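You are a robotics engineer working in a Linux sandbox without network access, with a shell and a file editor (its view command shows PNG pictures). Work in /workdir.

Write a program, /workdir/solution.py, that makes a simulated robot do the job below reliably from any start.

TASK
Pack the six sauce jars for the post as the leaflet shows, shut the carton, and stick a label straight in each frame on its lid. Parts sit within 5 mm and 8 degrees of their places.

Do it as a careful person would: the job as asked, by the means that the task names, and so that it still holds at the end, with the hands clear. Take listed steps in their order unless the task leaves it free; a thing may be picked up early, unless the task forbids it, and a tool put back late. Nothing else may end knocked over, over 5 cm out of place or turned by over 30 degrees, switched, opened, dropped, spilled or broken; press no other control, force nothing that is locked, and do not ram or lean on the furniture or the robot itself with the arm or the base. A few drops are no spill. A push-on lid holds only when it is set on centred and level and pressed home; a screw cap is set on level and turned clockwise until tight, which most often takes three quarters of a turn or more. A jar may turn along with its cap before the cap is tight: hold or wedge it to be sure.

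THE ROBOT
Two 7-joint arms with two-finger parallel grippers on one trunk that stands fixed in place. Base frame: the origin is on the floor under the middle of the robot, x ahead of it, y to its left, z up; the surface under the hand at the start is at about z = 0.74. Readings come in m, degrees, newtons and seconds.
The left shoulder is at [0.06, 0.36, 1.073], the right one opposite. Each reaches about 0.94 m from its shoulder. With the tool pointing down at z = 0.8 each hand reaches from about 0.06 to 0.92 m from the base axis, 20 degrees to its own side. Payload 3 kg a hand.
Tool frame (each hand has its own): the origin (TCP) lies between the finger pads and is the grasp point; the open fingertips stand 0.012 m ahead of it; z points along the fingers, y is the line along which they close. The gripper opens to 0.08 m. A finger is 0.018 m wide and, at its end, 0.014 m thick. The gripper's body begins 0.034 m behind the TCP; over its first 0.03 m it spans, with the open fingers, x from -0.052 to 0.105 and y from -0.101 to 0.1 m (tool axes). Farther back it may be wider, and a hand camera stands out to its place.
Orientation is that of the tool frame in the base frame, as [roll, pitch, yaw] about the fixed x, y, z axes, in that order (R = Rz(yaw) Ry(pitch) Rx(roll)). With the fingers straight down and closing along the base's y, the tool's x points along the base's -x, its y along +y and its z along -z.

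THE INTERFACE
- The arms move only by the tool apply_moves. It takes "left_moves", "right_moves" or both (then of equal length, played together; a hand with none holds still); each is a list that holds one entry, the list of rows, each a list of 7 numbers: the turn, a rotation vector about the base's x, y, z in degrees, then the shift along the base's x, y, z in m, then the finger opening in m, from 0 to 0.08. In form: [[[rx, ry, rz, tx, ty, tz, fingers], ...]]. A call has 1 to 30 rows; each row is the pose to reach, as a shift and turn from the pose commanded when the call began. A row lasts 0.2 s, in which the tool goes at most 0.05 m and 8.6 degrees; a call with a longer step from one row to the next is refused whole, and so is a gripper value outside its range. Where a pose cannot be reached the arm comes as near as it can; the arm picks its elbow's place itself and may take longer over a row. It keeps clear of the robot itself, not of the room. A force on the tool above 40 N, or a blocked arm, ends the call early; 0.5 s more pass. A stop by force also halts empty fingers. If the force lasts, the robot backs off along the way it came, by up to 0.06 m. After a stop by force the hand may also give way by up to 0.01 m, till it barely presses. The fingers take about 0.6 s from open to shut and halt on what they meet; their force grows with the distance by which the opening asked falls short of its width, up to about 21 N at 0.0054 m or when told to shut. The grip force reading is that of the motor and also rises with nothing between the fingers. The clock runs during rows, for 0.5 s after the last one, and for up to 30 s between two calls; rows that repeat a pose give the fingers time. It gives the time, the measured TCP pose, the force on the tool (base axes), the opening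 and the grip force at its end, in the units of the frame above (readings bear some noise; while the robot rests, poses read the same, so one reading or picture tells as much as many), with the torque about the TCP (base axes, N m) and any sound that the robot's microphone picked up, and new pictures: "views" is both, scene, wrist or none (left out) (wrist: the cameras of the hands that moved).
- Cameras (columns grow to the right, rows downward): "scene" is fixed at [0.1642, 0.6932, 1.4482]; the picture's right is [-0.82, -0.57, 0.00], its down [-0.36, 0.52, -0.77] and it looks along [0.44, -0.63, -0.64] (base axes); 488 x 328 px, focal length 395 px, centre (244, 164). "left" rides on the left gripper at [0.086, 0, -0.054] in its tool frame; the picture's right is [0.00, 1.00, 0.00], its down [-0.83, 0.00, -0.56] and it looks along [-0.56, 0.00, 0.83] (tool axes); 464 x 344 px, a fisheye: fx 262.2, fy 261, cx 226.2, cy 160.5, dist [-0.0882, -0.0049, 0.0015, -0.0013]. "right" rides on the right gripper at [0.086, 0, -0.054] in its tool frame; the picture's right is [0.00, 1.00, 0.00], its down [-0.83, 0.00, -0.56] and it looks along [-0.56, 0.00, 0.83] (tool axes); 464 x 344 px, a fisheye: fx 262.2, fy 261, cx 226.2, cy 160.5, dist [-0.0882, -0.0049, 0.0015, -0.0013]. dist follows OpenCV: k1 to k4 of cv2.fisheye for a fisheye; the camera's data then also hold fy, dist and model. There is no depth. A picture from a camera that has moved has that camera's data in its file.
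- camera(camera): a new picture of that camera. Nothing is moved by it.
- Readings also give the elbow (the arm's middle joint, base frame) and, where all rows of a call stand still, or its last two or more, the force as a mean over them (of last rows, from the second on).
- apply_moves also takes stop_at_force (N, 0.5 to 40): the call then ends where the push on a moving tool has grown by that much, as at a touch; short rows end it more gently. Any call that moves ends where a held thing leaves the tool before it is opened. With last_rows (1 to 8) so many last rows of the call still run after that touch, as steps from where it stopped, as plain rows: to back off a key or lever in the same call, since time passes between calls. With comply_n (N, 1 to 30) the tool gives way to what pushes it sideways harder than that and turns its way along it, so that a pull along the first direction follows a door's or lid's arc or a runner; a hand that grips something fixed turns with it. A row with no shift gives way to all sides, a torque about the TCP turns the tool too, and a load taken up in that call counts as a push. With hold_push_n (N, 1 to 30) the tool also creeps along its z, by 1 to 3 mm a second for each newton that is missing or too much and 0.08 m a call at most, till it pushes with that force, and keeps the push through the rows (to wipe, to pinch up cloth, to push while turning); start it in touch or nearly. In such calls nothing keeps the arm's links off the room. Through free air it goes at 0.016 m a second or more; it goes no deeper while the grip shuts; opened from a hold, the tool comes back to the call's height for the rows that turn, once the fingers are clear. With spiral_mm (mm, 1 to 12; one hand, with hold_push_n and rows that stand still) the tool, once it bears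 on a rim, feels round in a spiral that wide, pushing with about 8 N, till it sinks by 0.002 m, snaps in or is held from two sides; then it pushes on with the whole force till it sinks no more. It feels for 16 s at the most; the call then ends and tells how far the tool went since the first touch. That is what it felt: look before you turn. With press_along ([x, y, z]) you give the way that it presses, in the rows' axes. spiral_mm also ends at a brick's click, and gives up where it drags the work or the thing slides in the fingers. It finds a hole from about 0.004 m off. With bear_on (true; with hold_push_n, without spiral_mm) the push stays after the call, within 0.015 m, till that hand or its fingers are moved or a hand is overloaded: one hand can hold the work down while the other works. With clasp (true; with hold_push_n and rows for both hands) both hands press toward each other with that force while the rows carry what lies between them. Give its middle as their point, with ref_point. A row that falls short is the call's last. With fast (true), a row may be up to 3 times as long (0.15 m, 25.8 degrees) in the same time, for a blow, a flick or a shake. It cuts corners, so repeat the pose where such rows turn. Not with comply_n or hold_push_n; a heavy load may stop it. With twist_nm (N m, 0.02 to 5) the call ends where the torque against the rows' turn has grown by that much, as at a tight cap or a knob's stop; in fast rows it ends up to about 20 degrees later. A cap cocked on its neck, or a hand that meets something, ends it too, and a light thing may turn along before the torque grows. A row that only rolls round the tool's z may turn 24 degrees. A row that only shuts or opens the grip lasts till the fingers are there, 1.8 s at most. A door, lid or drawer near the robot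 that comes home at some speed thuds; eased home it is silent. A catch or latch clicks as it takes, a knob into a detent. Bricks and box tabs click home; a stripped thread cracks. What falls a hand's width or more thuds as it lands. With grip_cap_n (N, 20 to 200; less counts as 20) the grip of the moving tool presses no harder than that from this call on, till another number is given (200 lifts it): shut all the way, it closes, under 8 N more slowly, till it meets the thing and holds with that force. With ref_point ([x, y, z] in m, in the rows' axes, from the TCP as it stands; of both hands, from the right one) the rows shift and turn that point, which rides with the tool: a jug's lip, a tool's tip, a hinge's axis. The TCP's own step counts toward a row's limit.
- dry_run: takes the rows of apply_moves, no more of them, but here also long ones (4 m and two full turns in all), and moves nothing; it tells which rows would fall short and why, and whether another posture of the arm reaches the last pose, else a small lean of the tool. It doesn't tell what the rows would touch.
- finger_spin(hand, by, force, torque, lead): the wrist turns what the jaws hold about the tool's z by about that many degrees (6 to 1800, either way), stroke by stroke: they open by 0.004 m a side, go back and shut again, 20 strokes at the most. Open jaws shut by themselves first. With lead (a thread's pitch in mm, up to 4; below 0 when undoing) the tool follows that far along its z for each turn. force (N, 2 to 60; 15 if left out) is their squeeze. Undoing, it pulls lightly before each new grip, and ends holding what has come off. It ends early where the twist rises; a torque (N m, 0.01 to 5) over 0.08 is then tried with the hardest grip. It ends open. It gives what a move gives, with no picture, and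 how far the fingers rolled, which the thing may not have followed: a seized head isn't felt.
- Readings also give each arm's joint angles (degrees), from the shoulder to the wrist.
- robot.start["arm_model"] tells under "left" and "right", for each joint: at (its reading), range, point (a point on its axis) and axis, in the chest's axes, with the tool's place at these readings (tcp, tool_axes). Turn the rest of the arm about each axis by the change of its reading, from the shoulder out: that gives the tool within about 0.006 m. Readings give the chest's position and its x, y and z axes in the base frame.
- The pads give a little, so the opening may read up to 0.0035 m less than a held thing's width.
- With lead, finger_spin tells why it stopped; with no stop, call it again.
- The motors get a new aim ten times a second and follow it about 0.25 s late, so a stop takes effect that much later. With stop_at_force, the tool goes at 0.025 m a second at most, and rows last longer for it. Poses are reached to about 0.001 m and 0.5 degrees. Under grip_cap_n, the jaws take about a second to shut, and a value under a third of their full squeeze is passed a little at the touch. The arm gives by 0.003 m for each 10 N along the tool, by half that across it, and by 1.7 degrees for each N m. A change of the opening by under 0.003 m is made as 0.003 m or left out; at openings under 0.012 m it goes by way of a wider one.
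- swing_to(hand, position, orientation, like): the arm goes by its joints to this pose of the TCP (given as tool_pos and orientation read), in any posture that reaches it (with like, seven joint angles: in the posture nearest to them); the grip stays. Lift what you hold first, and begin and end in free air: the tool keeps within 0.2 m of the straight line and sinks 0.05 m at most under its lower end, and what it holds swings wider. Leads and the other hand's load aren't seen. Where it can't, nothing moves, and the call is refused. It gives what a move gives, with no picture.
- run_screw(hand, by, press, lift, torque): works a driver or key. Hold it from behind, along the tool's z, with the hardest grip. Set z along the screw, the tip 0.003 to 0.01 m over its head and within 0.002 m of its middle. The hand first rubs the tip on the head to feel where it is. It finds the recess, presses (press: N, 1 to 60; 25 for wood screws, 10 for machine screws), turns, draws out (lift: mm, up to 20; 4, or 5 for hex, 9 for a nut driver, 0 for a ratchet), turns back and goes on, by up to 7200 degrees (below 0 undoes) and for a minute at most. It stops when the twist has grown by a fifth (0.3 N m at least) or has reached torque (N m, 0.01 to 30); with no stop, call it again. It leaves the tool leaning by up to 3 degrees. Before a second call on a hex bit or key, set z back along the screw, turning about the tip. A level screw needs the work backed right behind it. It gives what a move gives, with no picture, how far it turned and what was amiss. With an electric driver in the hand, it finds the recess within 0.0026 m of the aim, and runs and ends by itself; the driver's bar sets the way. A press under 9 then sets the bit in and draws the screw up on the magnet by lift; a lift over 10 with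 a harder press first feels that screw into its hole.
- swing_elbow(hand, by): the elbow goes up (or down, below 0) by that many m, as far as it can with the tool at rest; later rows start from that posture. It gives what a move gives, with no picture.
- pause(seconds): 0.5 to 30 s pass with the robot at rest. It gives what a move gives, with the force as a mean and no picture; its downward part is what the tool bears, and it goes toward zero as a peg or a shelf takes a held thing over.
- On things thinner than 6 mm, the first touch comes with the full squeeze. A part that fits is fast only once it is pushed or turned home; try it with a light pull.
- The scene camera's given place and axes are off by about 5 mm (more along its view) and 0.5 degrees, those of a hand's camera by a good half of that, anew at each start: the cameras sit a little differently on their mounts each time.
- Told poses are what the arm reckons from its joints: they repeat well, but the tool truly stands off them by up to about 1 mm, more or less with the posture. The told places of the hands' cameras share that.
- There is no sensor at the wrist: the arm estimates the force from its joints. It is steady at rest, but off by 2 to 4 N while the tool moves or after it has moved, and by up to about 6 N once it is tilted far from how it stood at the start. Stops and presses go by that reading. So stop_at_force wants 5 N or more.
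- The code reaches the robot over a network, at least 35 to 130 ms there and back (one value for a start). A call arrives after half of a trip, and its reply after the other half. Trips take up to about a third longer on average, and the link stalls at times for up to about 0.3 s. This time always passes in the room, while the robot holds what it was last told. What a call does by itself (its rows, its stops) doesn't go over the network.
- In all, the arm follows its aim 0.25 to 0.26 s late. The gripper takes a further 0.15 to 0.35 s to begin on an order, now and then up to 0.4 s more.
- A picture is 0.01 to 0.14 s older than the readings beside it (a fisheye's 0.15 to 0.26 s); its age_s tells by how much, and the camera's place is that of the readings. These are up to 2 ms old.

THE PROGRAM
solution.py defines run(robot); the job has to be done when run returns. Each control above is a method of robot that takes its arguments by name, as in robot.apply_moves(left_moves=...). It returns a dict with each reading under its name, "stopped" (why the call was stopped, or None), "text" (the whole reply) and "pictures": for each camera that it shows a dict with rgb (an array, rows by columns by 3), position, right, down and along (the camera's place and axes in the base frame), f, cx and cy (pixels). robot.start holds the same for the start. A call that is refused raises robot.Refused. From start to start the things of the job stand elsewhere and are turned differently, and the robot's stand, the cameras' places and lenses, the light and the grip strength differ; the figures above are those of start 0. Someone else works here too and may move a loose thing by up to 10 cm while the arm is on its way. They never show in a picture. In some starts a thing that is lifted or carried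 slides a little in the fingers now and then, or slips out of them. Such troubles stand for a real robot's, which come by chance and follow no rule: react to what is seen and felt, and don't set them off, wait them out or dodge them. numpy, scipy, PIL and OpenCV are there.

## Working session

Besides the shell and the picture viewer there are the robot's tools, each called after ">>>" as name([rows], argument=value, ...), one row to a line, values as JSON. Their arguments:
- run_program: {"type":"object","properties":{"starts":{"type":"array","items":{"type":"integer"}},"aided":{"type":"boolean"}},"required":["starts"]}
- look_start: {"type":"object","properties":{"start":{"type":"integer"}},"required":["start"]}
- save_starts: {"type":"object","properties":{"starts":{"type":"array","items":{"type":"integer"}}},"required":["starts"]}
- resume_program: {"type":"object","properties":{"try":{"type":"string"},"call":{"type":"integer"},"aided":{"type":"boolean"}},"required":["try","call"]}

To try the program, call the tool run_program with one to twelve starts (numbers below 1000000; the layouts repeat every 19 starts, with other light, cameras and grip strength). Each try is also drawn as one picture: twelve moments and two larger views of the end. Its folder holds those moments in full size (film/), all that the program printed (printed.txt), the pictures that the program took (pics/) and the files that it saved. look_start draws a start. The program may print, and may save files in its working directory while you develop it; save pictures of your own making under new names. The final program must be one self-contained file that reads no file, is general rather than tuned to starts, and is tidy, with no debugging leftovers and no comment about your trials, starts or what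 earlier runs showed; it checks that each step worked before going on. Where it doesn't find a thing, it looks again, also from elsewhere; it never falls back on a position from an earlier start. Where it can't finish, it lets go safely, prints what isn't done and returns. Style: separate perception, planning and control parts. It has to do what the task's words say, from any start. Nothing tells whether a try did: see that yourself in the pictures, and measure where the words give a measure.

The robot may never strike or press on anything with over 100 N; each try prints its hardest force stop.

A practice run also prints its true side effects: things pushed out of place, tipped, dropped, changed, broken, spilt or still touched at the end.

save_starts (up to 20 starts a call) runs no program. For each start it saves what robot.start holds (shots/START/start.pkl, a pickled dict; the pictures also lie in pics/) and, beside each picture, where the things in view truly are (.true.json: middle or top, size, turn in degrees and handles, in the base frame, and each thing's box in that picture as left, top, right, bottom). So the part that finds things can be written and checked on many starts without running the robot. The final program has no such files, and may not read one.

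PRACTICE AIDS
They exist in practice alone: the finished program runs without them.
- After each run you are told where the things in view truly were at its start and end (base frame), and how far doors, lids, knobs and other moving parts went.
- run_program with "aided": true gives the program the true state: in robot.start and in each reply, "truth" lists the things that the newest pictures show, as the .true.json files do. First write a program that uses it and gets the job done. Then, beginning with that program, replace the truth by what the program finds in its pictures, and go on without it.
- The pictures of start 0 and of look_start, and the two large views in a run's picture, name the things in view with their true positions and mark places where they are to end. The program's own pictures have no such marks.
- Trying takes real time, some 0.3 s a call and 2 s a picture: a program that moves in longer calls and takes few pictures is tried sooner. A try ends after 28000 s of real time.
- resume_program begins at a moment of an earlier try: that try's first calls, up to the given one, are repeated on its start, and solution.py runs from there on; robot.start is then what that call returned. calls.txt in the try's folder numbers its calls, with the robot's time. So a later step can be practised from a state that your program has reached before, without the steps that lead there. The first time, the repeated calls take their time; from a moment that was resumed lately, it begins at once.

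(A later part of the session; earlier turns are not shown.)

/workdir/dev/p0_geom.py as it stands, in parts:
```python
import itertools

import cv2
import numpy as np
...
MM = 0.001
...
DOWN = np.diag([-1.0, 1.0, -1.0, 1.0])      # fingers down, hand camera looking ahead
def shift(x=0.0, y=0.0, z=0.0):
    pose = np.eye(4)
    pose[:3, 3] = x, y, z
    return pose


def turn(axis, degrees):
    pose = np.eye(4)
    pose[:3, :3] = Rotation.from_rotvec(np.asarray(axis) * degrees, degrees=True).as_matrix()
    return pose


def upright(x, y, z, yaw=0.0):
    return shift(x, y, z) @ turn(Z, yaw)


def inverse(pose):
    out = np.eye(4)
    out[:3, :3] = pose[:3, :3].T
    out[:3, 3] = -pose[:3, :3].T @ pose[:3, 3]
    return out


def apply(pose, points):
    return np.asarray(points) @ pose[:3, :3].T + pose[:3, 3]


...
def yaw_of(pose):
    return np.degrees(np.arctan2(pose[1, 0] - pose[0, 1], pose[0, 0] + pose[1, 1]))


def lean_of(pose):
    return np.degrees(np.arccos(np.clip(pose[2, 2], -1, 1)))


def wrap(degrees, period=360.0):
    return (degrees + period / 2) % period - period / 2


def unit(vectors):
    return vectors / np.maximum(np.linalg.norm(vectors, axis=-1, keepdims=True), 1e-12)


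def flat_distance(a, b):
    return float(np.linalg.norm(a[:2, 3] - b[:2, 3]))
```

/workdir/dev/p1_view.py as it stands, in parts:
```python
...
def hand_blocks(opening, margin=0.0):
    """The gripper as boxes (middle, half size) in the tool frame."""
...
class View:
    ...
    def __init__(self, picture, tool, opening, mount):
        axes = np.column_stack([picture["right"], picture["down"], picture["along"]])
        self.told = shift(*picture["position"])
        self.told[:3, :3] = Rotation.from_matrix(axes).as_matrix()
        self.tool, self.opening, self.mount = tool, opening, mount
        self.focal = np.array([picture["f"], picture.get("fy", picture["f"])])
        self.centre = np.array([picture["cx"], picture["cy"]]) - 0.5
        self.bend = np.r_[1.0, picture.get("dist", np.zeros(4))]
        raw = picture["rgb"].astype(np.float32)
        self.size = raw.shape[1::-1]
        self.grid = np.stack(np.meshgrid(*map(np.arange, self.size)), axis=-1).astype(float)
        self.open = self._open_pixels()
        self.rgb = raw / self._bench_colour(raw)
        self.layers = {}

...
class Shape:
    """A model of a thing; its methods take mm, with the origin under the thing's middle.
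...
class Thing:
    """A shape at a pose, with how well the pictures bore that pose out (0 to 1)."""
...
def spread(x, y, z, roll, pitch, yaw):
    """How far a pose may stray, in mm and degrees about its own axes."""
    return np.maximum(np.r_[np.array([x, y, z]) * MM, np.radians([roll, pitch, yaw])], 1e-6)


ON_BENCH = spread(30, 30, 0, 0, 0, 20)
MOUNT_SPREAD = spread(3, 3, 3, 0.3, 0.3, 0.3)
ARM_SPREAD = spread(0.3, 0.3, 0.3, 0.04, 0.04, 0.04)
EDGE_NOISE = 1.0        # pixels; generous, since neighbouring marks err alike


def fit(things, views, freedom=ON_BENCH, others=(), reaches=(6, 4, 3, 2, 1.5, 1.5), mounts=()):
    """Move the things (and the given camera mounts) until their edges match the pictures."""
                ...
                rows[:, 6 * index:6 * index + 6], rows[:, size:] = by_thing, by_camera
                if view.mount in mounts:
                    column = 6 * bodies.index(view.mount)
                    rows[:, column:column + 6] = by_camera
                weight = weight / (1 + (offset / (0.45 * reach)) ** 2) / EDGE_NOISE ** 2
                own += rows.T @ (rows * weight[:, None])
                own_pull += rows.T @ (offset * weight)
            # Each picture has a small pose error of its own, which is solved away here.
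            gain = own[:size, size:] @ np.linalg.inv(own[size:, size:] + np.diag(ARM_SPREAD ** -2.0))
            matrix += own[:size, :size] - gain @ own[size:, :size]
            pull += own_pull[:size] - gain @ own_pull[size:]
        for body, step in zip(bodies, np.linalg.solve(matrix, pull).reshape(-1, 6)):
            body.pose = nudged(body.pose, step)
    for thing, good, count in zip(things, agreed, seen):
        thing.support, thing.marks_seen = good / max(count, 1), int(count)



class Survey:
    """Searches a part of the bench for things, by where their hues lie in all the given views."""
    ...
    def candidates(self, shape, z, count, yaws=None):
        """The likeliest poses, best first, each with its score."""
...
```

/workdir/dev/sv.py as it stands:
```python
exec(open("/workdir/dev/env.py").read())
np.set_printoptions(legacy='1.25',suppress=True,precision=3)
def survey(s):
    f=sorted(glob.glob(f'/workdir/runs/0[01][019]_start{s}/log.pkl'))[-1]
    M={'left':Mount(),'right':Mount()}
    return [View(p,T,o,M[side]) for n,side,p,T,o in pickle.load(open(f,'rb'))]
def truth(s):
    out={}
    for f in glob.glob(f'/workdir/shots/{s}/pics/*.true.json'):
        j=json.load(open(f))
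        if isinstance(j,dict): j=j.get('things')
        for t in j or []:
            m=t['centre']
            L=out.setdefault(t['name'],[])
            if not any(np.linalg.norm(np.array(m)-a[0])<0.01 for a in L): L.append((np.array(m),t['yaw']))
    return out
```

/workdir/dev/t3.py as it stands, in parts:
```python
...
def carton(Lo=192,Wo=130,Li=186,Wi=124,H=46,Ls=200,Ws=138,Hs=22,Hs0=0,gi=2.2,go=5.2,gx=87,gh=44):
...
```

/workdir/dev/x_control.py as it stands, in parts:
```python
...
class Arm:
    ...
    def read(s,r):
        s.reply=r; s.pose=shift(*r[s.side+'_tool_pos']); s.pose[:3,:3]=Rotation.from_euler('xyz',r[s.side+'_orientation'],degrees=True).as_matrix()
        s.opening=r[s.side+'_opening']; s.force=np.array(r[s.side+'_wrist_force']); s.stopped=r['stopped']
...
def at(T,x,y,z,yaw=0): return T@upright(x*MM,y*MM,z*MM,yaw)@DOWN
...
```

View /workdir/tmp/a.png

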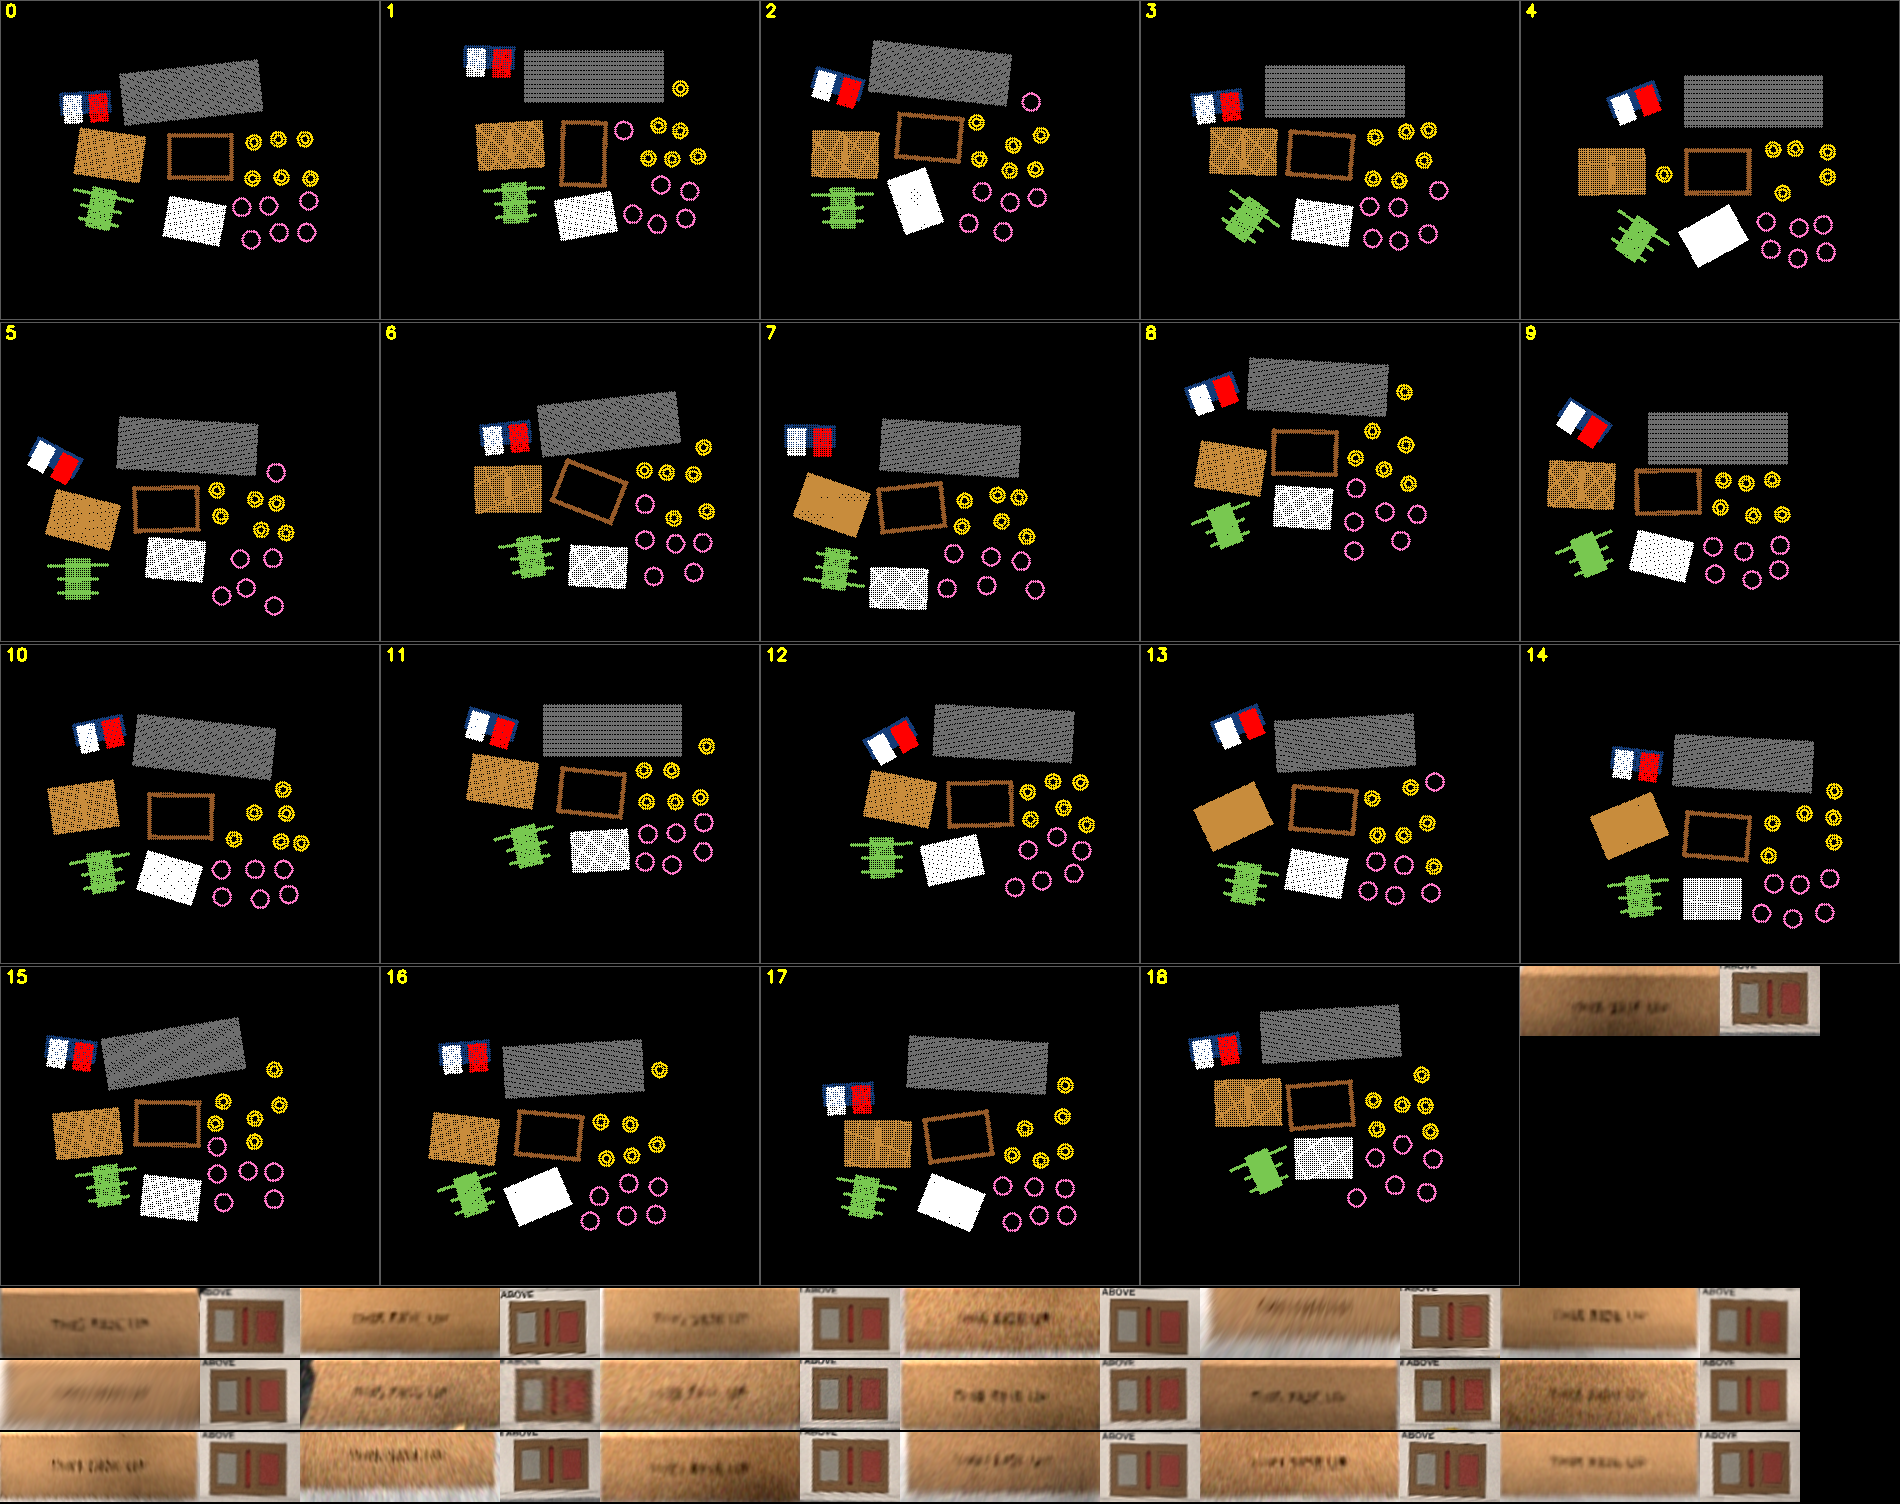

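```bash
cd /workdir; python3 - <<'E'
import re
s=open('dev/p0_geom.py').read()
s=s.replace("import itertools\n","import itertools\nfrom dataclasses import dataclass\n",1)
s=s.replace('''def inverse(pose):''','''def raised(pose, height):
    return shift(z=height) @ pose


def inverse(pose):''')
open('dev/p0_geom.py','w').write(s)
s=open('dev/p1_view.py').read()
s=s.replace("""        self.tool, self.opening, self.mount = tool, opening, mount
""","""        self.tool, self.opening, self.mount = tool, opening, mount
        self.doubt = ARM_SPREAD         # how far the arm may stand from its told pose
""")
s=s.replace("np.diag(ARM_SPREAD ** -2.0)","np.diag(view.doubt ** -2.0)")
s=s.replace("""ARM_SPREAD = spread(0.3, 0.3, 0.3, 0.04, 0.04, 0.04)
""","""ARM_SPREAD = spread(0.3, 0.3, 0.3, 0.04, 0.04, 0.04)
OTHER_ARM_SPREAD = spread(1.5, 1.5, 1.5, 0.2, 0.2, 0.2)
""")
s=s.replace("int(count)\n\n\n\nclass","int(count)\n\n\nclass")
open('dev/p1_view.py','w').write(s)
E
cat > dev/p2b_bench.py <<'E'


# ---------------------------------------------------------------------------
# Perception 3: what stands where
# ---------------------------------------------------------------------------

class Setback(Exception):
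    """A step went wrong in a way that another try may mend."""


class Unfinished(Exception):
    """The job cannot be finished."""


SURE = 0.55         # share of a thing's marks that must lie on edges for it to count as seen
FEW_MARKS = 12
WIDE_FIT = (12, 8, 5, 3, 2, 1.5, 1.5)


def is_seen(thing):
    return thing.support >= SURE and thing.marks_seen >= FEW_MARKS


def facing_away(pose):
    """Of a pose and its half turn, the one whose y axis points away from the robot or to its right."""
    return pose if abs(wrap(yaw_of(pose) + 110)) < 90 else pose @ turn(Z, 180)


def hand_as_thing(tool, opening):
    """A hand that blocks the other camera's sight."""
    shape = Shape("hand", 360)
    shape.boxes = hand_blocks(opening) + [(np.array([80, 0, -70]) * MM, np.array([30, 20, 32]) * MM)]
    return Thing(shape, tool)


class Bench:
    """The things in their last seen poses. A packed thing keeps its pose in the carton's frame."""

    CENSUS = (LID, 1), (CARTON, 1), (PAD, 1), (RACK, 1), (FEEDER, 1), (LEAFLET, 1), (SLEEVE, 6), (JAR, 6)

    def __init__(self):
        self.things, self.packed = [], {}
        self.vacated = []       # poses on the bench from which something was taken

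    def one(self, shape):
        return next(thing for thing in self.things if thing.shape is shape)

    def loose(self, shape):
        return [thing for thing in self.things if thing.shape is shape and thing not in self.packed]

    def besides(self, *excluded):
        return [thing for thing in self.things if thing not in excluded]

    def mark_packed(self, thing):
        self.packed[thing] = inverse(self.one(CARTON).pose) @ thing.pose

    def follow_carton(self):
        for thing, offset in self.packed.items():
            thing.pose = self.one(CARTON).pose @ offset

    def taken(self, place, seeker=None):
        """Whether a place lies within a box or a round thing that is already known."""
        for thing in self.besides(seeker, *self.packed):
            local = np.abs(apply(inverse(thing.pose), place)[:2])
            if thing.shape in (LID, CARTON) and (local < np.array([110, 80]) * MM).all():
                return True
            if thing.shape in (SLEEVE, JAR) and np.linalg.norm(local) < 30 * MM:
                return True
        return False

    def _best_matches(self, survey, shape, z, count, seeker=None):
        """Things of a shape where its hues fit best, ranked by hues and edges together."""
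        found = [(score, pose) for score, pose in survey.candidates(shape, z, count + 30)
                 if not self.taken(pose[:3, 3], seeker)][:count + 2]
        ranked = []
        for score, pose in found:
            halves = [Thing(shape, pose @ turn(Z, half)) for half in ((0, 180) if shape is RACK else (0,))]
            for thing in halves:
                fit([thing], survey.views, others=self.besides(seeker))
            best = max(halves, key=lambda thing: thing.support)
            ranked.append((score + 0.5 * best.support, best))
        return [thing for _, thing in sorted(ranked, key=lambda pair: -pair[0])[:count]]

    def take_stock(self, views):
        """Find everything in pictures of the whole bench; returns the things that remain doubtful."""
        self.things = []
        survey = Survey(views, *BENCH_AREA)
        for shape, count in self.CENSUS:
            if shape is LEAFLET:
                self.things.append(Thing(shape, survey.candidates(shape, BENCH, 1, np.arange(-150.0, -29, 3))[0][1]))
            else:
                self.things += self._best_matches(survey, shape, BENCH, count)
            if shape is PAD:
                fit(self.things, views, mounts=list({view.mount: None for view in views}))
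                survey = Survey(views, *BENCH_AREA)
        for thing in self.things:
            if thing.shape in (LID, CARTON):
                thing.pose = facing_away(thing.pose)
        return [thing for thing in self.things if thing.shape is not LEAFLET and not is_seen(thing)]

    def add_contents(self):
        """The dividers stand in the rack, and the labels lie on the feeder."""
        for holder, slots in ((RACK, RACK_SLOTS), (FEEDER, FEEDER_SPOTS)):
            self.things += [Thing(shape, self.one(holder).pose @ shift(*np.array(offset) * MM))
                            for shape, offset in slots]

    def confirm(self, thing, views, freedom=ON_BENCH, blockers=()):
        """Refine a thing's pose; if the pictures do not bear it out, leave it as it was."""
        before = thing.pose
        for reaches in (WIDE_FIT[2:], WIDE_FIT):
            fit([thing], views, freedom, [*self.things, *blockers], reaches)
            if is_seen(thing):
                self.follow_carton()
                return True
            thing.pose = before
        return False

    def search(self, thing, views, radius):
        """Look for a thing within a radius of its last place; its front stays on the same side."""
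        if not thing.shape.patches:
            return False
        middle = thing.place[:2]
        survey = Survey(views, np.maximum(middle - radius, BENCH_AREA[0]), np.minimum(middle + radius, BENCH_AREA[1]))
        for match in self._best_matches(survey, thing.shape, thing.place[2], 1, thing):
            if is_seen(match):
                turned = wrap(yaw_of(match.pose) - yaw_of(thing.pose), thing.shape.period or 1e-6)
                thing.pose = upright(*match.place, yaw_of(thing.pose) + turned)
                self.follow_carton()
                return True
        return False

    def refit_held(self, thing, base, views, freedom, blockers=()):
        """Fit a held thing together with the thing it goes into, allowing for a slide in the fingers."""
        starts, best = (thing.pose, base.pose), None
        for down, along, pitch in itertools.product((0, 7, 14), (0, -7, 7), (0, -8, 8)):
            thing.pose, base.pose = starts[0] @ shift(along * MM, 0, -down * MM) @ turn(Y, pitch), starts[1]
            fit([thing, base], views, [freedom, spread(3, 3, 0, 0, 0, 2)], [*self.things, *blockers], WIDE_FIT[1:])
            if best is None or thing.support > best[0] + 0.05:
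                best = thing.support, thing.marks_seen, thing.pose, base.support, base.marks_seen, base.pose
            if best[0] > 0.75:
                break
        thing.support, thing.marks_seen, thing.pose, base.support, base.marks_seen, base.pose = best
        if not is_seen(thing):
            thing.pose = starts[0]
        if not is_seen(base):
            base.pose = starts[1]
E
cat > dev/p3_plan.py <<'E'


# ---------------------------------------------------------------------------
# Planning 1: reach, clearance and routes
# ---------------------------------------------------------------------------

SIDES = "left", "right"
SHOULDERS = {"left": np.array([0.06, 0.36, 1.073]), "right": np.array([0.06, -0.36, 1.073])}
ROLL_MIDDLE = {"left": -45.0, "right": 45.0}        # of the last joint, from the arm's bearing
CAMERA_PLACE, CAMERA_AXIS = np.array([0.086, 0, -0.054]), np.array([-0.563, 0, 0.826])
WIDE_OPEN = 0.08


def tool_pose(place, yaw=0.0, lean=(0, 0, 0)):
    """Fingers down and turned by yaw, then leant by a rotation vector."""
    return shift(*place) @ turn(lean, 1.0) @ turn(Z, yaw) @ DOWN


def bearing(side, place):
    way = place - SHOULDERS[side]
    return np.degrees(np.arctan2(way[1], way[0]))


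def split_pose(side, pose):
    """Place, yaw and lean of a tool pose; the yaw lies within the range of the last joint."""
    axis = np.cross(-Z, pose[:3, 2])
    lean = unit(axis) * np.degrees(np.arctan2(np.linalg.norm(axis), -pose[2, 2]))
    middle = bearing(side, pose[:3, 3] - 0.2 * pose[:3, 2]) + ROLL_MIDDLE[side]
    return np.r_[pose[:3, 3], middle + wrap(yaw_of(turn(lean, -1.0) @ pose @ DOWN) - middle), lean]


def steps_between(side, start, goal, stride, spin):
    """Even steps to the goal, none longer than stride (m) and spin (degrees)."""
    first = split_pose(side, start)
    change = split_pose(side, goal) - first
    count = max(np.linalg.norm(change[:3]) / stride, (abs(change[3]) + np.linalg.norm(change[4:])) / spin, 1)
    shares = np.linspace(0, 1, 1 + int(np.ceil(count)))[1:]
    return [tool_pose(part[:3], part[3], part[4:]) for part in first + shares[:, None] * change]


def roll_of(side, pose):
    """How far the last joint is turned from the middle of its range."""
    return split_pose(side, pose)[3] - bearing(side, pose[:3, 3] - 0.2 * pose[:3, 2]) - ROLL_MIDDLE[side]


def reach_margin(side, pose):
    """How far a pose lies within the arm's reach, in m; a degree of roll counts as 2 mm."""
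    axis = pose[:3, 2]
    flange = pose[:3, 3] - 0.207 * axis - SHOULDERS[side]
    wrist = flange - 0.088 * unit(flange - (flange @ axis) * axis)
    return min(0.712 - np.linalg.norm(wrist), np.linalg.norm(wrist[:2]) - 0.195,
               (148 - abs(roll_of(side, pose))) * 2 * MM)


def hand_columns(opening, load=None):
    """The hand and its load as columns that reach back along the tool: middle x y, half x y, front z."""
    columns = [(*middle[:2], *half[:2], middle[2] + half[2]) for middle, half in hand_blocks(opening)]
    columns += [np.array(column) * MM for column in ((27, 0, 80, 22, -38), (0, 0, 70, 70, -105))]
    if load is not None:
        shape, grip = load
        points = apply(grip, np.vstack([shape.tops, shape.tops * (1, 1, 0)]))
        low, high = points.min(axis=0), points.max(axis=0)
        columns.append((*(low + high)[:2] / 2, *(high - low)[:2] / 2, high[2]))
    return np.array(columns)


class Obstacles:
    """Points on the tops of things."""

    def __init__(self, things):
        clouds = [apply(thing.pose, thing.shape.tops) for thing in things]
        self.count, self.points = len(clouds), np.vstack([np.zeros((0, 3)), *clouds])
        self.owners = np.repeat(np.arange(self.count), [len(cloud) for cloud in clouds]).astype(int)

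    def gaps(self, pose, columns):
        """The gap between the hand and each thing, 0.1 m at most."""
        near = (np.abs(self.points[:, :2] - pose[:2, 3]) < 0.22).all(axis=1)
        local = apply(inverse(pose), self.points[near])[:, None]
        sideways = (np.abs(local[..., :2] - columns[:, :2]) - columns[:, 2:4]).max(axis=-1)
        gaps = np.full(self.count + 1, 0.1)
        np.minimum.at(gaps, self.owners[near], np.maximum(sideways, local[..., 2] - columns[:, 4]).min(axis=1))
        return gaps


def strain(side, poses, columns, obstacles):
    """How awkward it is to hold the hand in these poses; endless if it cannot be done."""
    margin = min(reach_margin(side, pose) for pose in poses)
    if margin < 0:
        return np.inf
    gaps = np.min([obstacles.gaps(pose, columns) for pose in poses], axis=0)
    if gaps.min() < 1.5 * MM:
        return np.inf
    roll = roll_of(side, poses[0]) + ROLL_MIDDLE[side]
    return 2 * np.exp(-gaps / (4 * MM)).sum() + np.exp(-margin / (15 * MM)) + 0.08 * (roll / 90) ** 2


def plan_route(side, start, goal, columns, obstacles):
    """Waypoints that rise, cross and sink, as low and direct as clearance and reach allow."""
    best, best_cost, best_gap = None, np.inf, 0.0
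    detours = itertools.product(np.arange(0, 0.2, 0.015), (0, 0.06, 0.12, 0.18, -0.08))
    for rise, pull in sorted(detours, key=lambda detour: 2 * detour[0] + abs(detour[1])):
        if 2 * rise + abs(pull) >= best_cost:
            break
        height = max(start[2, 3], goal[2, 3]) + rise
        first, last = (raised(pose, height - pose[2, 3]) for pose in (start, goal))
        corners = [first, last]
        if pull:
            far = max(first[0, 3], last[0, 3]) - pull
            corners[1:1] = [shift(x=-pull if pull < 0 else min(far - pose[0, 3], 0)) @ pose for pose in corners]
        path = [first] + [pose for a, b in zip(corners, corners[1:]) for pose in steps_between(side, a, b, 0.02, 10)]
        gap = min(obstacles.gaps(pose, columns).min() for pose in path)
        margin = min(reach_margin(side, pose) for pose in path)
        cost = 2 * rise + abs(pull) + 40 * max(14 * MM - gap, 0) + 20 * max(-margin, 0)
        if cost < best_cost:
            best, best_cost, best_gap = corners + [goal], cost, gap
    if best_gap < 1 * MM:
        raise Setback("there is no clear way for the hand")
    return best


def camera_aimed(target, distance, heading, lean):
    """The tool pose whose camera faces the heading and looks straight at the target."""
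    pose = turn(Z, heading) @ turn(Y, -lean) @ DOWN
    return shift(*(target - apply(pose, CAMERA_PLACE + distance * CAMERA_AXIS))) @ pose


def plan_viewpoint(side, target, distance, swing, obstacles):
    """A pose from which to look at a place, swung round it from the arm's own side; or None."""
    options = []
    for lean, more in itertools.product((0, -12, 12, -24, 24), (1.0, 1.25, 1.5)):
        pose = camera_aimed(target, distance * more, bearing(side, target) + swing, lean)
        if pose[2, 3] > BENCH + 0.12:
            cost = strain(side, [pose], hand_columns(WIDE_OPEN), obstacles)
            options.append((cost + 0.1 * (lean / 12) ** 2 + more, pose))
    cost, pose = min(options, key=lambda option: option[0])
    return pose if np.isfinite(cost) else None


def plan_watch(side, carton, height):
    """Where the idle hand's camera sees both a side and an end of the carton."""
    sense = 1 if side == "right" else -1
    heading = sense * np.clip(45 + wrap(sense * yaw_of(carton.pose), 90), 42, 62)
    return camera_aimed(carton.place + height * Z, 0.39, heading, 21)


def rest_pose(side):
    return tool_pose((0.42, 0.50 if side == "left" else -0.46, 1.04))


def sweep_poses(side):
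    """Poses from which the two hand cameras together see the whole bench."""
    stops = {"left": ((0.43, 0.25, 10), (0.58, 0.10, 5), (0.72, 0.34, 0)),
             "right": ((0.41, -0.18, 10), (0.72, -0.20, 0), (0.56, -0.30, 5))}
    return [tool_pose((x, y, 1.045), 0, lean * Y) for x, y, lean in stops[side]]


# ---------------------------------------------------------------------------
# Planning 2: how each part is taken, and where it goes
# ---------------------------------------------------------------------------

@dataclass
class Handling:
    """How a kind of part is handled; lengths are in m."""

    grasps: list            # tool poses in the part's frame, each with a price
    turns: tuple            # turns about its upright axis that make no difference
    approach: float         # finger openings: coming in, holding, letting go
    squeeze: float
    release: float
    width: tuple            # the range of the opening's reading while it is held
    mouth: float            # height above its seat at which it starts to enter
    push: float             # force (N) that ends the way in
    slack: np.ndarray       # how it may shift in the fingers
    watched: bool           # whether the other hand's camera helps to aim it


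def grasp(height, along=0.0, yaw=0.0, tilt=0.0):
    return shift(along * MM, 0, height * MM) @ turn(Z, yaw) @ turn(Y, tilt) @ DOWN


def round_grasps(height):
    return [(grasp(height + abs(tilt) / 15, tilt=tilt), abs(tilt) / 40) for tilt in (0, -8, 8, -16, 16, -24, 24, -32, 32)]


def divider_grasps(offsets):
    return [(grasp(height, sense * along), (height - 30) / 20 + along / 150)
            for along in offsets for sense in (-1, 1) for height in (30, 33, 36)]


ANY_TURN, HALF_TURN = tuple(range(0, 360, 15)), (0, 180)
PINCHED = spread(3, 0.4, 3, 0.4, 3, 0.4)
HANDLING = {
    PAD: Handling([(grasp(15), 0), (grasp(17), 0.2), (grasp(18.5), 0.6)], HALF_TURN, 0.048, 0.024, 0.046,
                  (0.015, 0.040), 0.042, 7, spread(2, 1, 2, 1.5, 2, 2), True),
    LONG: Handling(divider_grasps((0, 14, 50, 68)), HALF_TURN, 0.018, 0.0, 0.018,
                   (0.0012, 0.005), 0.032, 8, PINCHED, True),
    SHORT: Handling(divider_grasps((17, 28, 40)), HALF_TURN, 0.018, 0.0, 0.018,
                    (0.0012, 0.005), 0.034, 8, PINCHED, True),
    SLEEVE: Handling(round_grasps(50), ANY_TURN, 0.068, 0.045, 0.060,
                     (0.040, 0.056), 0.034, 7, spread(3, 1, 3, 1, 3, 0), False),
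    JAR: Handling(round_grasps(65), ANY_TURN, 0.060, 0.030, 0.054,
                  (0.038, 0.047), 0.048, 7, spread(3, 0.4, 3, 0.5, 3, 0), False),
    LID: Handling([(grasp(96, yaw=yaw), 0) for yaw in (90, -90)], (0,), 0.040, 0.0, 0.040,
                  (0.007, 0.014), 0.022, 15, spread(1.5, 3, 2, 2, 2, 0.5), True),
}
PAD_SEAT, LONG_SEAT, LID_SEAT = shift(z=4 * MM), shift(z=14 * MM), shift(z=24 * MM)
SHORT_SEATS = [upright(x * MM, 0, 14 * MM, 90) for x in (-31.5, 31.5)]
CELL_SEATS = [shift(x * MM, y * MM, 14 * MM) for x in (-63, 0, 63) for y in (31.5, -31.5)]
LABEL_FRAMES = (ADDRESS, shift(-55 * MM, 0, 67.2 * MM)), (FRAGILE, shift(55 * MM, 0, 67.2 * MM))


@dataclass
class Transfer:
    """An arm, a grasp, and the part's turn when it is taken."""

    side: str
    grasp: np.ndarray
    turn: float
    cost: float


def best_turn(side, pose, tool_in_part, turns, opening, obstacles):
    """The least strain of a grasp on a part at a pose, and the part's turn that gives it."""
    columns = hand_columns(opening)
    tools = [pose @ turn(Z, angle) @ tool_in_part for angle in turns]
    return min((strain(side, [tool, raised(tool, 0.03), raised(tool, 0.09)], columns, obstacles), angle)
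               for tool, angle in zip(tools, turns))


def plan_transfer(thing, goal, others, sides=SIDES):
    """The easiest way for one hand to take a thing and set it at the goal; or None."""
    way, obstacles, best = HANDLING[thing.shape], Obstacles(others), None
    for (tool_in_part, price), side in itertools.product(way.grasps, sides):
        price += 0.5 * np.linalg.norm(thing.place[:2] - SHOULDERS[side][:2])
        if best and price >= best.cost:
            continue
        taking, angle = best_turn(side, thing.pose, tool_in_part, way.turns, way.approach, obstacles)
        if price + taking >= (best.cost if best else np.inf):
            continue
        cost = price + taking + best_turn(side, goal, tool_in_part, way.turns, way.release, obstacles)[0]
        if cost < (best.cost if best else np.inf):
            best = Transfer(side, tool_in_part, angle, cost)
    return best


def misfit(shape, pose, wanted):
    """The largest sideways and upward miss of a part's underside, and its lean from the wanted pose."""
    offset = inverse(wanted) @ pose
    if shape.period == 0:
        points = np.zeros((1, 3))
    else:
        points = shape.tops * (1, 1, 0)
    miss = apply(offset, points) - points
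    return np.linalg.norm(miss[:, :2], axis=1).max(), miss[:, 2].max(), lean_of(offset)


# ---------------------------------------------------------------------------
# Planning 3: peeling a label off by its free end, and laying it down
# ---------------------------------------------------------------------------

class LabelMoves:
    """Tool poses in a label's frame (mm). The fingers slope down towards it and close on its faces.

    The label bends at two creases; its first third, the tab, juts out from the feeder.
    """

    HALF, THIRD, BITE = 40.0, 26.7, 4.0     # the tab's end lies BITE behind the TCP
    JAW = 44.0

    def __init__(self, side, slope):
        self.flip, self.slope = turn(Z, 0 if side == "left" else 180), slope
        self.along = np.array([np.cos(np.radians(slope)), -np.sin(np.radians(slope))])
        self.across = np.array([-self.along[1], self.along[0]])

    def tool(self, point, slope=None):
        slope = self.slope if slope is None else slope
        return shift(0, point[0] * MM, point[1] * MM) @ turn(X, 90 - slope) @ DOWN @ self.flip

    @property
    def grip(self):
        """The pose of a straight, held label in the tool frame."""
        return inverse(self.tool((self.BITE - self.HALF, 0), 0))

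    def under_tab(self, bend, jaw, back=0.0, up=0.0):
        """The lower finger under the end of the tab, which is bent up by so many degrees."""
        end = np.array([-np.cos(np.radians(bend)), np.sin(np.radians(bend))]) * self.THIRD
        end += (self.THIRD - self.HALF - back, up)
        return self.tool(end + self.BITE * self.along + jaw / 2 * self.across)

    def peeled(self, angle, up=0.0):
        """Holding the tab while the rest rises at an angle from the label's far end."""
        crease = np.array([-np.cos(np.radians(angle)), np.sin(np.radians(angle))]) * 2 * self.THIRD
        return self.tool(crease + (self.HALF, up) - (self.THIRD - self.BITE) * self.along)

    def letting_go(self, back, up):
        """The shift that frees the tab from the lower finger."""
        return shift(0, *(7 * self.across + (-back, 2 + up)) * MM)

    def dab(self, third, height):
        return self.tool((third * self.THIRD, 12 + height), 90)


def plan_label(label, frame, others):
    """The arm and the slope of its fingers for peeling a label off; or None."""
    obstacles, options = Obstacles(others), []
    for side, slope in itertools.product(SIDES, (60, 55, 65, 50, 45, 40)):
        taking, laying = LabelMoves(side, slope), LabelMoves(side, LAYING_SLOPE)
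        cost = strain(side, [label.pose @ taking.under_tab(0, taking.JAW, back) for back in (14, 0)],
                      hand_columns(taking.JAW * MM), obstacles)
        cost += strain(side, [label.pose @ taking.peeled(slope, up) for up in (0, 40)], hand_columns(0), obstacles)
        cost += strain(side, [frame @ laying.peeled(angle) for angle in (0, LAYING_SLOPE)], hand_columns(0), obstacles)
        options.append((cost + abs(slope - 60) / 15, side, slope))
    cost, side, slope = min(options)
    return (side, slope) if np.isfinite(cost) else None


LAYING_SLOPE = 65
E
cat > dev/env.py <<'E'
import os
for _n in ('p0_geom','p1_view','p2_things','p2b_bench','p3_plan','p4_control','p5_job','tools'):
    _f=f'/workdir/dev/{_n}.py'
    if os.path.exists(_f): exec(compile(open(_f).read(),_f,'exec'))
E
cat > dev/t9.py <<'E'
exec(open('dev/sv.py').read())
import time
W={**pickle.load(open('tmp/world0.pkl','rb')),**pickle.load(open('tmp/world10.pkl','rb'))}
SH={s.name:s for s in (CARTON,PAD,RACK,SLEEVE,JAR,LID,FEEDER,LEAFLET,LONG,SHORT,FRAGILE,ADDRESS)}
for s in map(int,sys.argv[1:]):
    t0=time.time()
    B=Bench(); B.things=[Thing(SH[k],p) for k,ps in W[s].items() for p in ps if k not in ('long divider','short divider','fragile label','address label')]
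    if s==7: B.one(RACK).pose=B.one(RACK).pose@turn(Z,180)
    B.add_contents()
    for sh in (LID,CARTON): B.one(sh).pose=facing_away(B.one(sh).pose)
    C=B.one(CARTON); line=f'{s:2d}'
    for sh,seats in ((PAD,[PAD_SEAT]),(LONG,[LONG_SEAT]),(SHORT,SHORT_SEATS),(SLEEVE,CELL_SEATS),(JAR,CELL_SEATS),(LID,[LID_SEAT])):
        line+=' |'+sh.name[:3]
        for seat in seats:
            th=min(B.loose(sh),key=lambda t:flat_distance(t.pose,C.pose)); goal=C.pose@seat; way=HANDLING[sh]
            p=plan_transfer(th,goal,B.besides(th))
            if p is None: line+=' NONE'+str(th.place[:2].round(2))
            else:
                O=Obstacles(B.besides(th)); pick=th.pose@turn(Z,p.turn)@p.grasp
                place=goal@turn(Z,best_turn(p.side,goal,p.grasp,way.turns,way.release,O)[1])@p.grasp
                g1=O.gaps(pick,hand_columns(way.approach)).min()/MM; g2=O.gaps(place,hand_columns(way.release)).min()/MM
                line+=f' {p.side[0]}{min(g1,99):.0f}/{g2:.0f}'
                if lean_of(p.grasp@DOWN)>1: line+='t%.0f'%lean_of(p.grasp@DOWN)
                if sh in (LONG,SHORT,PAD): line+='(%.0f,%.0f)'%(p.grasp[0,3]/MM,p.grasp[2,3]/MM)
                try:
                    r=plan_route(p.side,raised(pick,0.02),raised(place,way.mouth+0.015),hand_columns(way.squeeze,(sh,inverse(p.grasp))),O)
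                    if len(r)>3: line+='V'
                    if r[0][2,3]-pick[2,3]>0.125: line+='H%.0f'%((r[0][2,3]-pick[2,3])/MM)
                except Setback: line+='NOROUTE'
            th.pose=goal; B.mark_packed(th)
    for sh,fr in LABEL_FRAMES:
        l=B.one(sh); r=plan_label(l,B.one(LID).pose@fr,B.besides(l,B.one(FEEDER),B.one(ADDRESS),B.one(FRAGILE))); line+=' '+str(r and r[1])
    print(line,'%.0fs'%(time.time()-t0))
E
(python3 dev/t9.py 0 1 2 3 4 5 6 7 8 9 > tmp/o1.txt 2>&1 &) ; python3 dev/t9.py 10 11 12 13 14 15 16 17 18 > tmp/o2.txt 2>&1; sleep 20; cat tmp/o1.txt tmp/o2.txt
```

```text
10 |foa l15/7(0,15) |lon l10/24(0,36) |sho l9/16(28,33) l11/16(28,33) |net l21/4 r36/4 r14/4 r28/4 r18/4 r69/4 |sau r22/5 r26/5 r14/5 r29/5 r30/5 r99/5 |lid l87/24 60 60 27s
11 |foa l5/9(0,17) |lon l10/24(0,36) |sho l10/16(-28,33) l11/15(-28,33) |net r15/4 r28/4 r14/4 r22/4 r18/4 r79/4 |sau r29/5 r12/5 r29/5 r21/5 r84/5 r21/5 |lid l51/24 60 60 24s
12 |foa l5/9(0,17)V |lon l10/24(0,36) |sho l9/14(-28,33)V l14/14(-28,36) |net r19/4 r14/4 r25/4 r36/4 r18/4 r75/4 |sau r14/5 r26/5 r15/5 r29/5 r33/5 r99/5 |lid l49/24 60 60 24s
13 |foa r25/7(0,15) |lon l10/24(0,36)V |sho l9/16(28,33) r11/16(-28,33) |net l13/4 r32/4 r14/4 r23/4 r14/4 r18/4 |sau r26/5 r27/5 r29/5 r33/5 r33/5 r99/5 |lid l66/24 60 None 28s
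14 |foa l23/7(0,15) |lon l10/24(0,36) |sho l9/16(28,33) r11/11(28,33) |net r14/4 r36/4 r21/4 l40/4 r38/4 l78/4 |sau r24/5 r23/5 r22/5 r29/5 r30/5 r23/5 |lid l66/24 60 60 27s
15 |foa l23/7(0,15) |lon l10/24(14,36) |sho l10/16(28,36) l11/11(-28,33) |net l12/4 l20/4 l16/4 r46/4 r32/4 r96/4 |sau l14/5 r27/5 r29/5 r33/5 r35/5 r33/5 |lid l57/24 60 60 30s
16 |foa l17/7(0,15) |lon l10/21(-50,36) |sho l10/16(28,36) l11/16(-28,33) |net l22/4 r14/4 r32/4 r24/4 r36/4 r99/4 |sau l23/5 r29/5 r33/5 r29/5 r99/5 r16/3t24H182 |lid l68/24 60 60 30s
17 |foa r22/7(0,15) |lon l10/14(68,36)V |sho l10/16(28,36)V l11/16(28,33) |net r16/4 r13/4 r25/4 r22/4 r32/4 r85/4 |sau r16/5 r29/5 r29/5 r33/5 r99/5 r14/5 |lid l48/24 60 60 24s
18 |foa l5/9(0,17) |lon l10/21(0,36)V |sho l9/14(-28,33) l11/11(-28,33) |net l18/4 l14/4 l40/4 r32/4 r18/4 r87/4 |sau l20/4t8 l25/5 r16/4t8 r29/5 r46/5 r99/5 |lid l46/24 60 60 22s
```

```bash
cd /workdir; sleep 15; cat tmp/o1.txt
```

```text
 0 |foa r22/7(0,15) |lon l10/24(50,36) |sho l10/16(28,36)V l11/11(28,33) |net l18/4 r18/4 r28/4 r22/4 r16/4 r85/4 |sau r26/5 r29/5 r23/5 r29/5 r33/5 r99/5 |lid l48/24 60 60 25s
 1 |foa l5/9(0,17) |lon l10/18(-50,36) |sho l10/16(-28,36)V l11/16(28,33) |net r18/4 r29/4 r14/4 r30/4 r26/4 r92/4 |sau r22/5 r22/5 r27/5 r29/5 r99/5 r13/3t16H137 |lid l64/24 55 50 21s
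 2 |foa l34/7(0,15) |lon l10/21(-50,36)V |sho l10/16(28,36)V l11/11(-28,33) |net l14/4 l36/4 l16/4 r18/4 l60/4 r18/4 |sau l19/4t8 l27/5 r17/3t16 l29/5 r33/5 r74/5 |lid l68/24 60 60 24s
 3 |foa l25/7(0,15) |lon l10/24(0,36) |sho l10/14(-28,33) l11/11(28,33)V |net l16/4 r18/4 r26/4 r31/4 r28/4 r91/4 |sau r22/4t8 r29/5 r24/5 r21/5 r33/5 r45/5 |lid l48/24 60 60 29s
 4 |foa l22/7(0,15) |lon l10/21(0,33) |sho l10/14(-28,36)V l11/14(28,33) |net r18/4 r23/4 r13/4 r30/4 r36/4 r92/4 |sau l26/5 r17/5 r29/5 r22/5 r29/5 r57/5 |lid l94/24 60 60 28s
 5 |foa l5/9(0,17) |lon l10/24(50,36) |sho r10/16(-28,36) r11/11(-28,33) |net r18/4 r30/4 r36/4 r14/4 r18/4 l83/4 |sau r17/5 r24/5 r22/5 r16/5 r33/5 r99/5 |lid l54/24 60 60 34s
 6 |foa r30/7(0,15) |lon l10/24(0,36) |sho l9/16(28,33) l11/16(28,33) |net r14/4 r23/4 r14/4 r35/4 r22/4 r85/4 |sau r22/5 r26/5 r25/5 r32/5 r99/5 r32/5 |lid l55/24 60 60 27s
 7 |foa r17/7(0,15) |lon l10/24(0,36) |sho l9/14(28,33) r14/14(-28,36)V |net l18/4 l36/4 r14/4 r36/4 r18/4 l39/4 |sau l23/5 l22/5 r12/5 r23/5 r33/5 r99/5 |lid l46/24 60 60 30s
 8 |foa l5/9(0,17) |lon l10/21(0,36) |sho l10/14(-28,33) l11/11(-28,33) |net l18/4 l36/4 l16/4 l47/4 l18/4 r74/4 |sau l27/5 r26/3t24 l14/4t8 r23/3t16 r99/3t16 r8/3t32V |lid l46/24 60 60 21s
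 9 |foa l22/9(0,17) |lon l10/19(0,36)V |sho l9/16(28,33) l11/14(28,33) |net l19/4 l32/4 l26/4 r35/4 r21/4 r69/4 |sau l22/5 l11/5 l17/5 r23/5 r30/5 r99/5 |lid l66/24 60 60 28s
```

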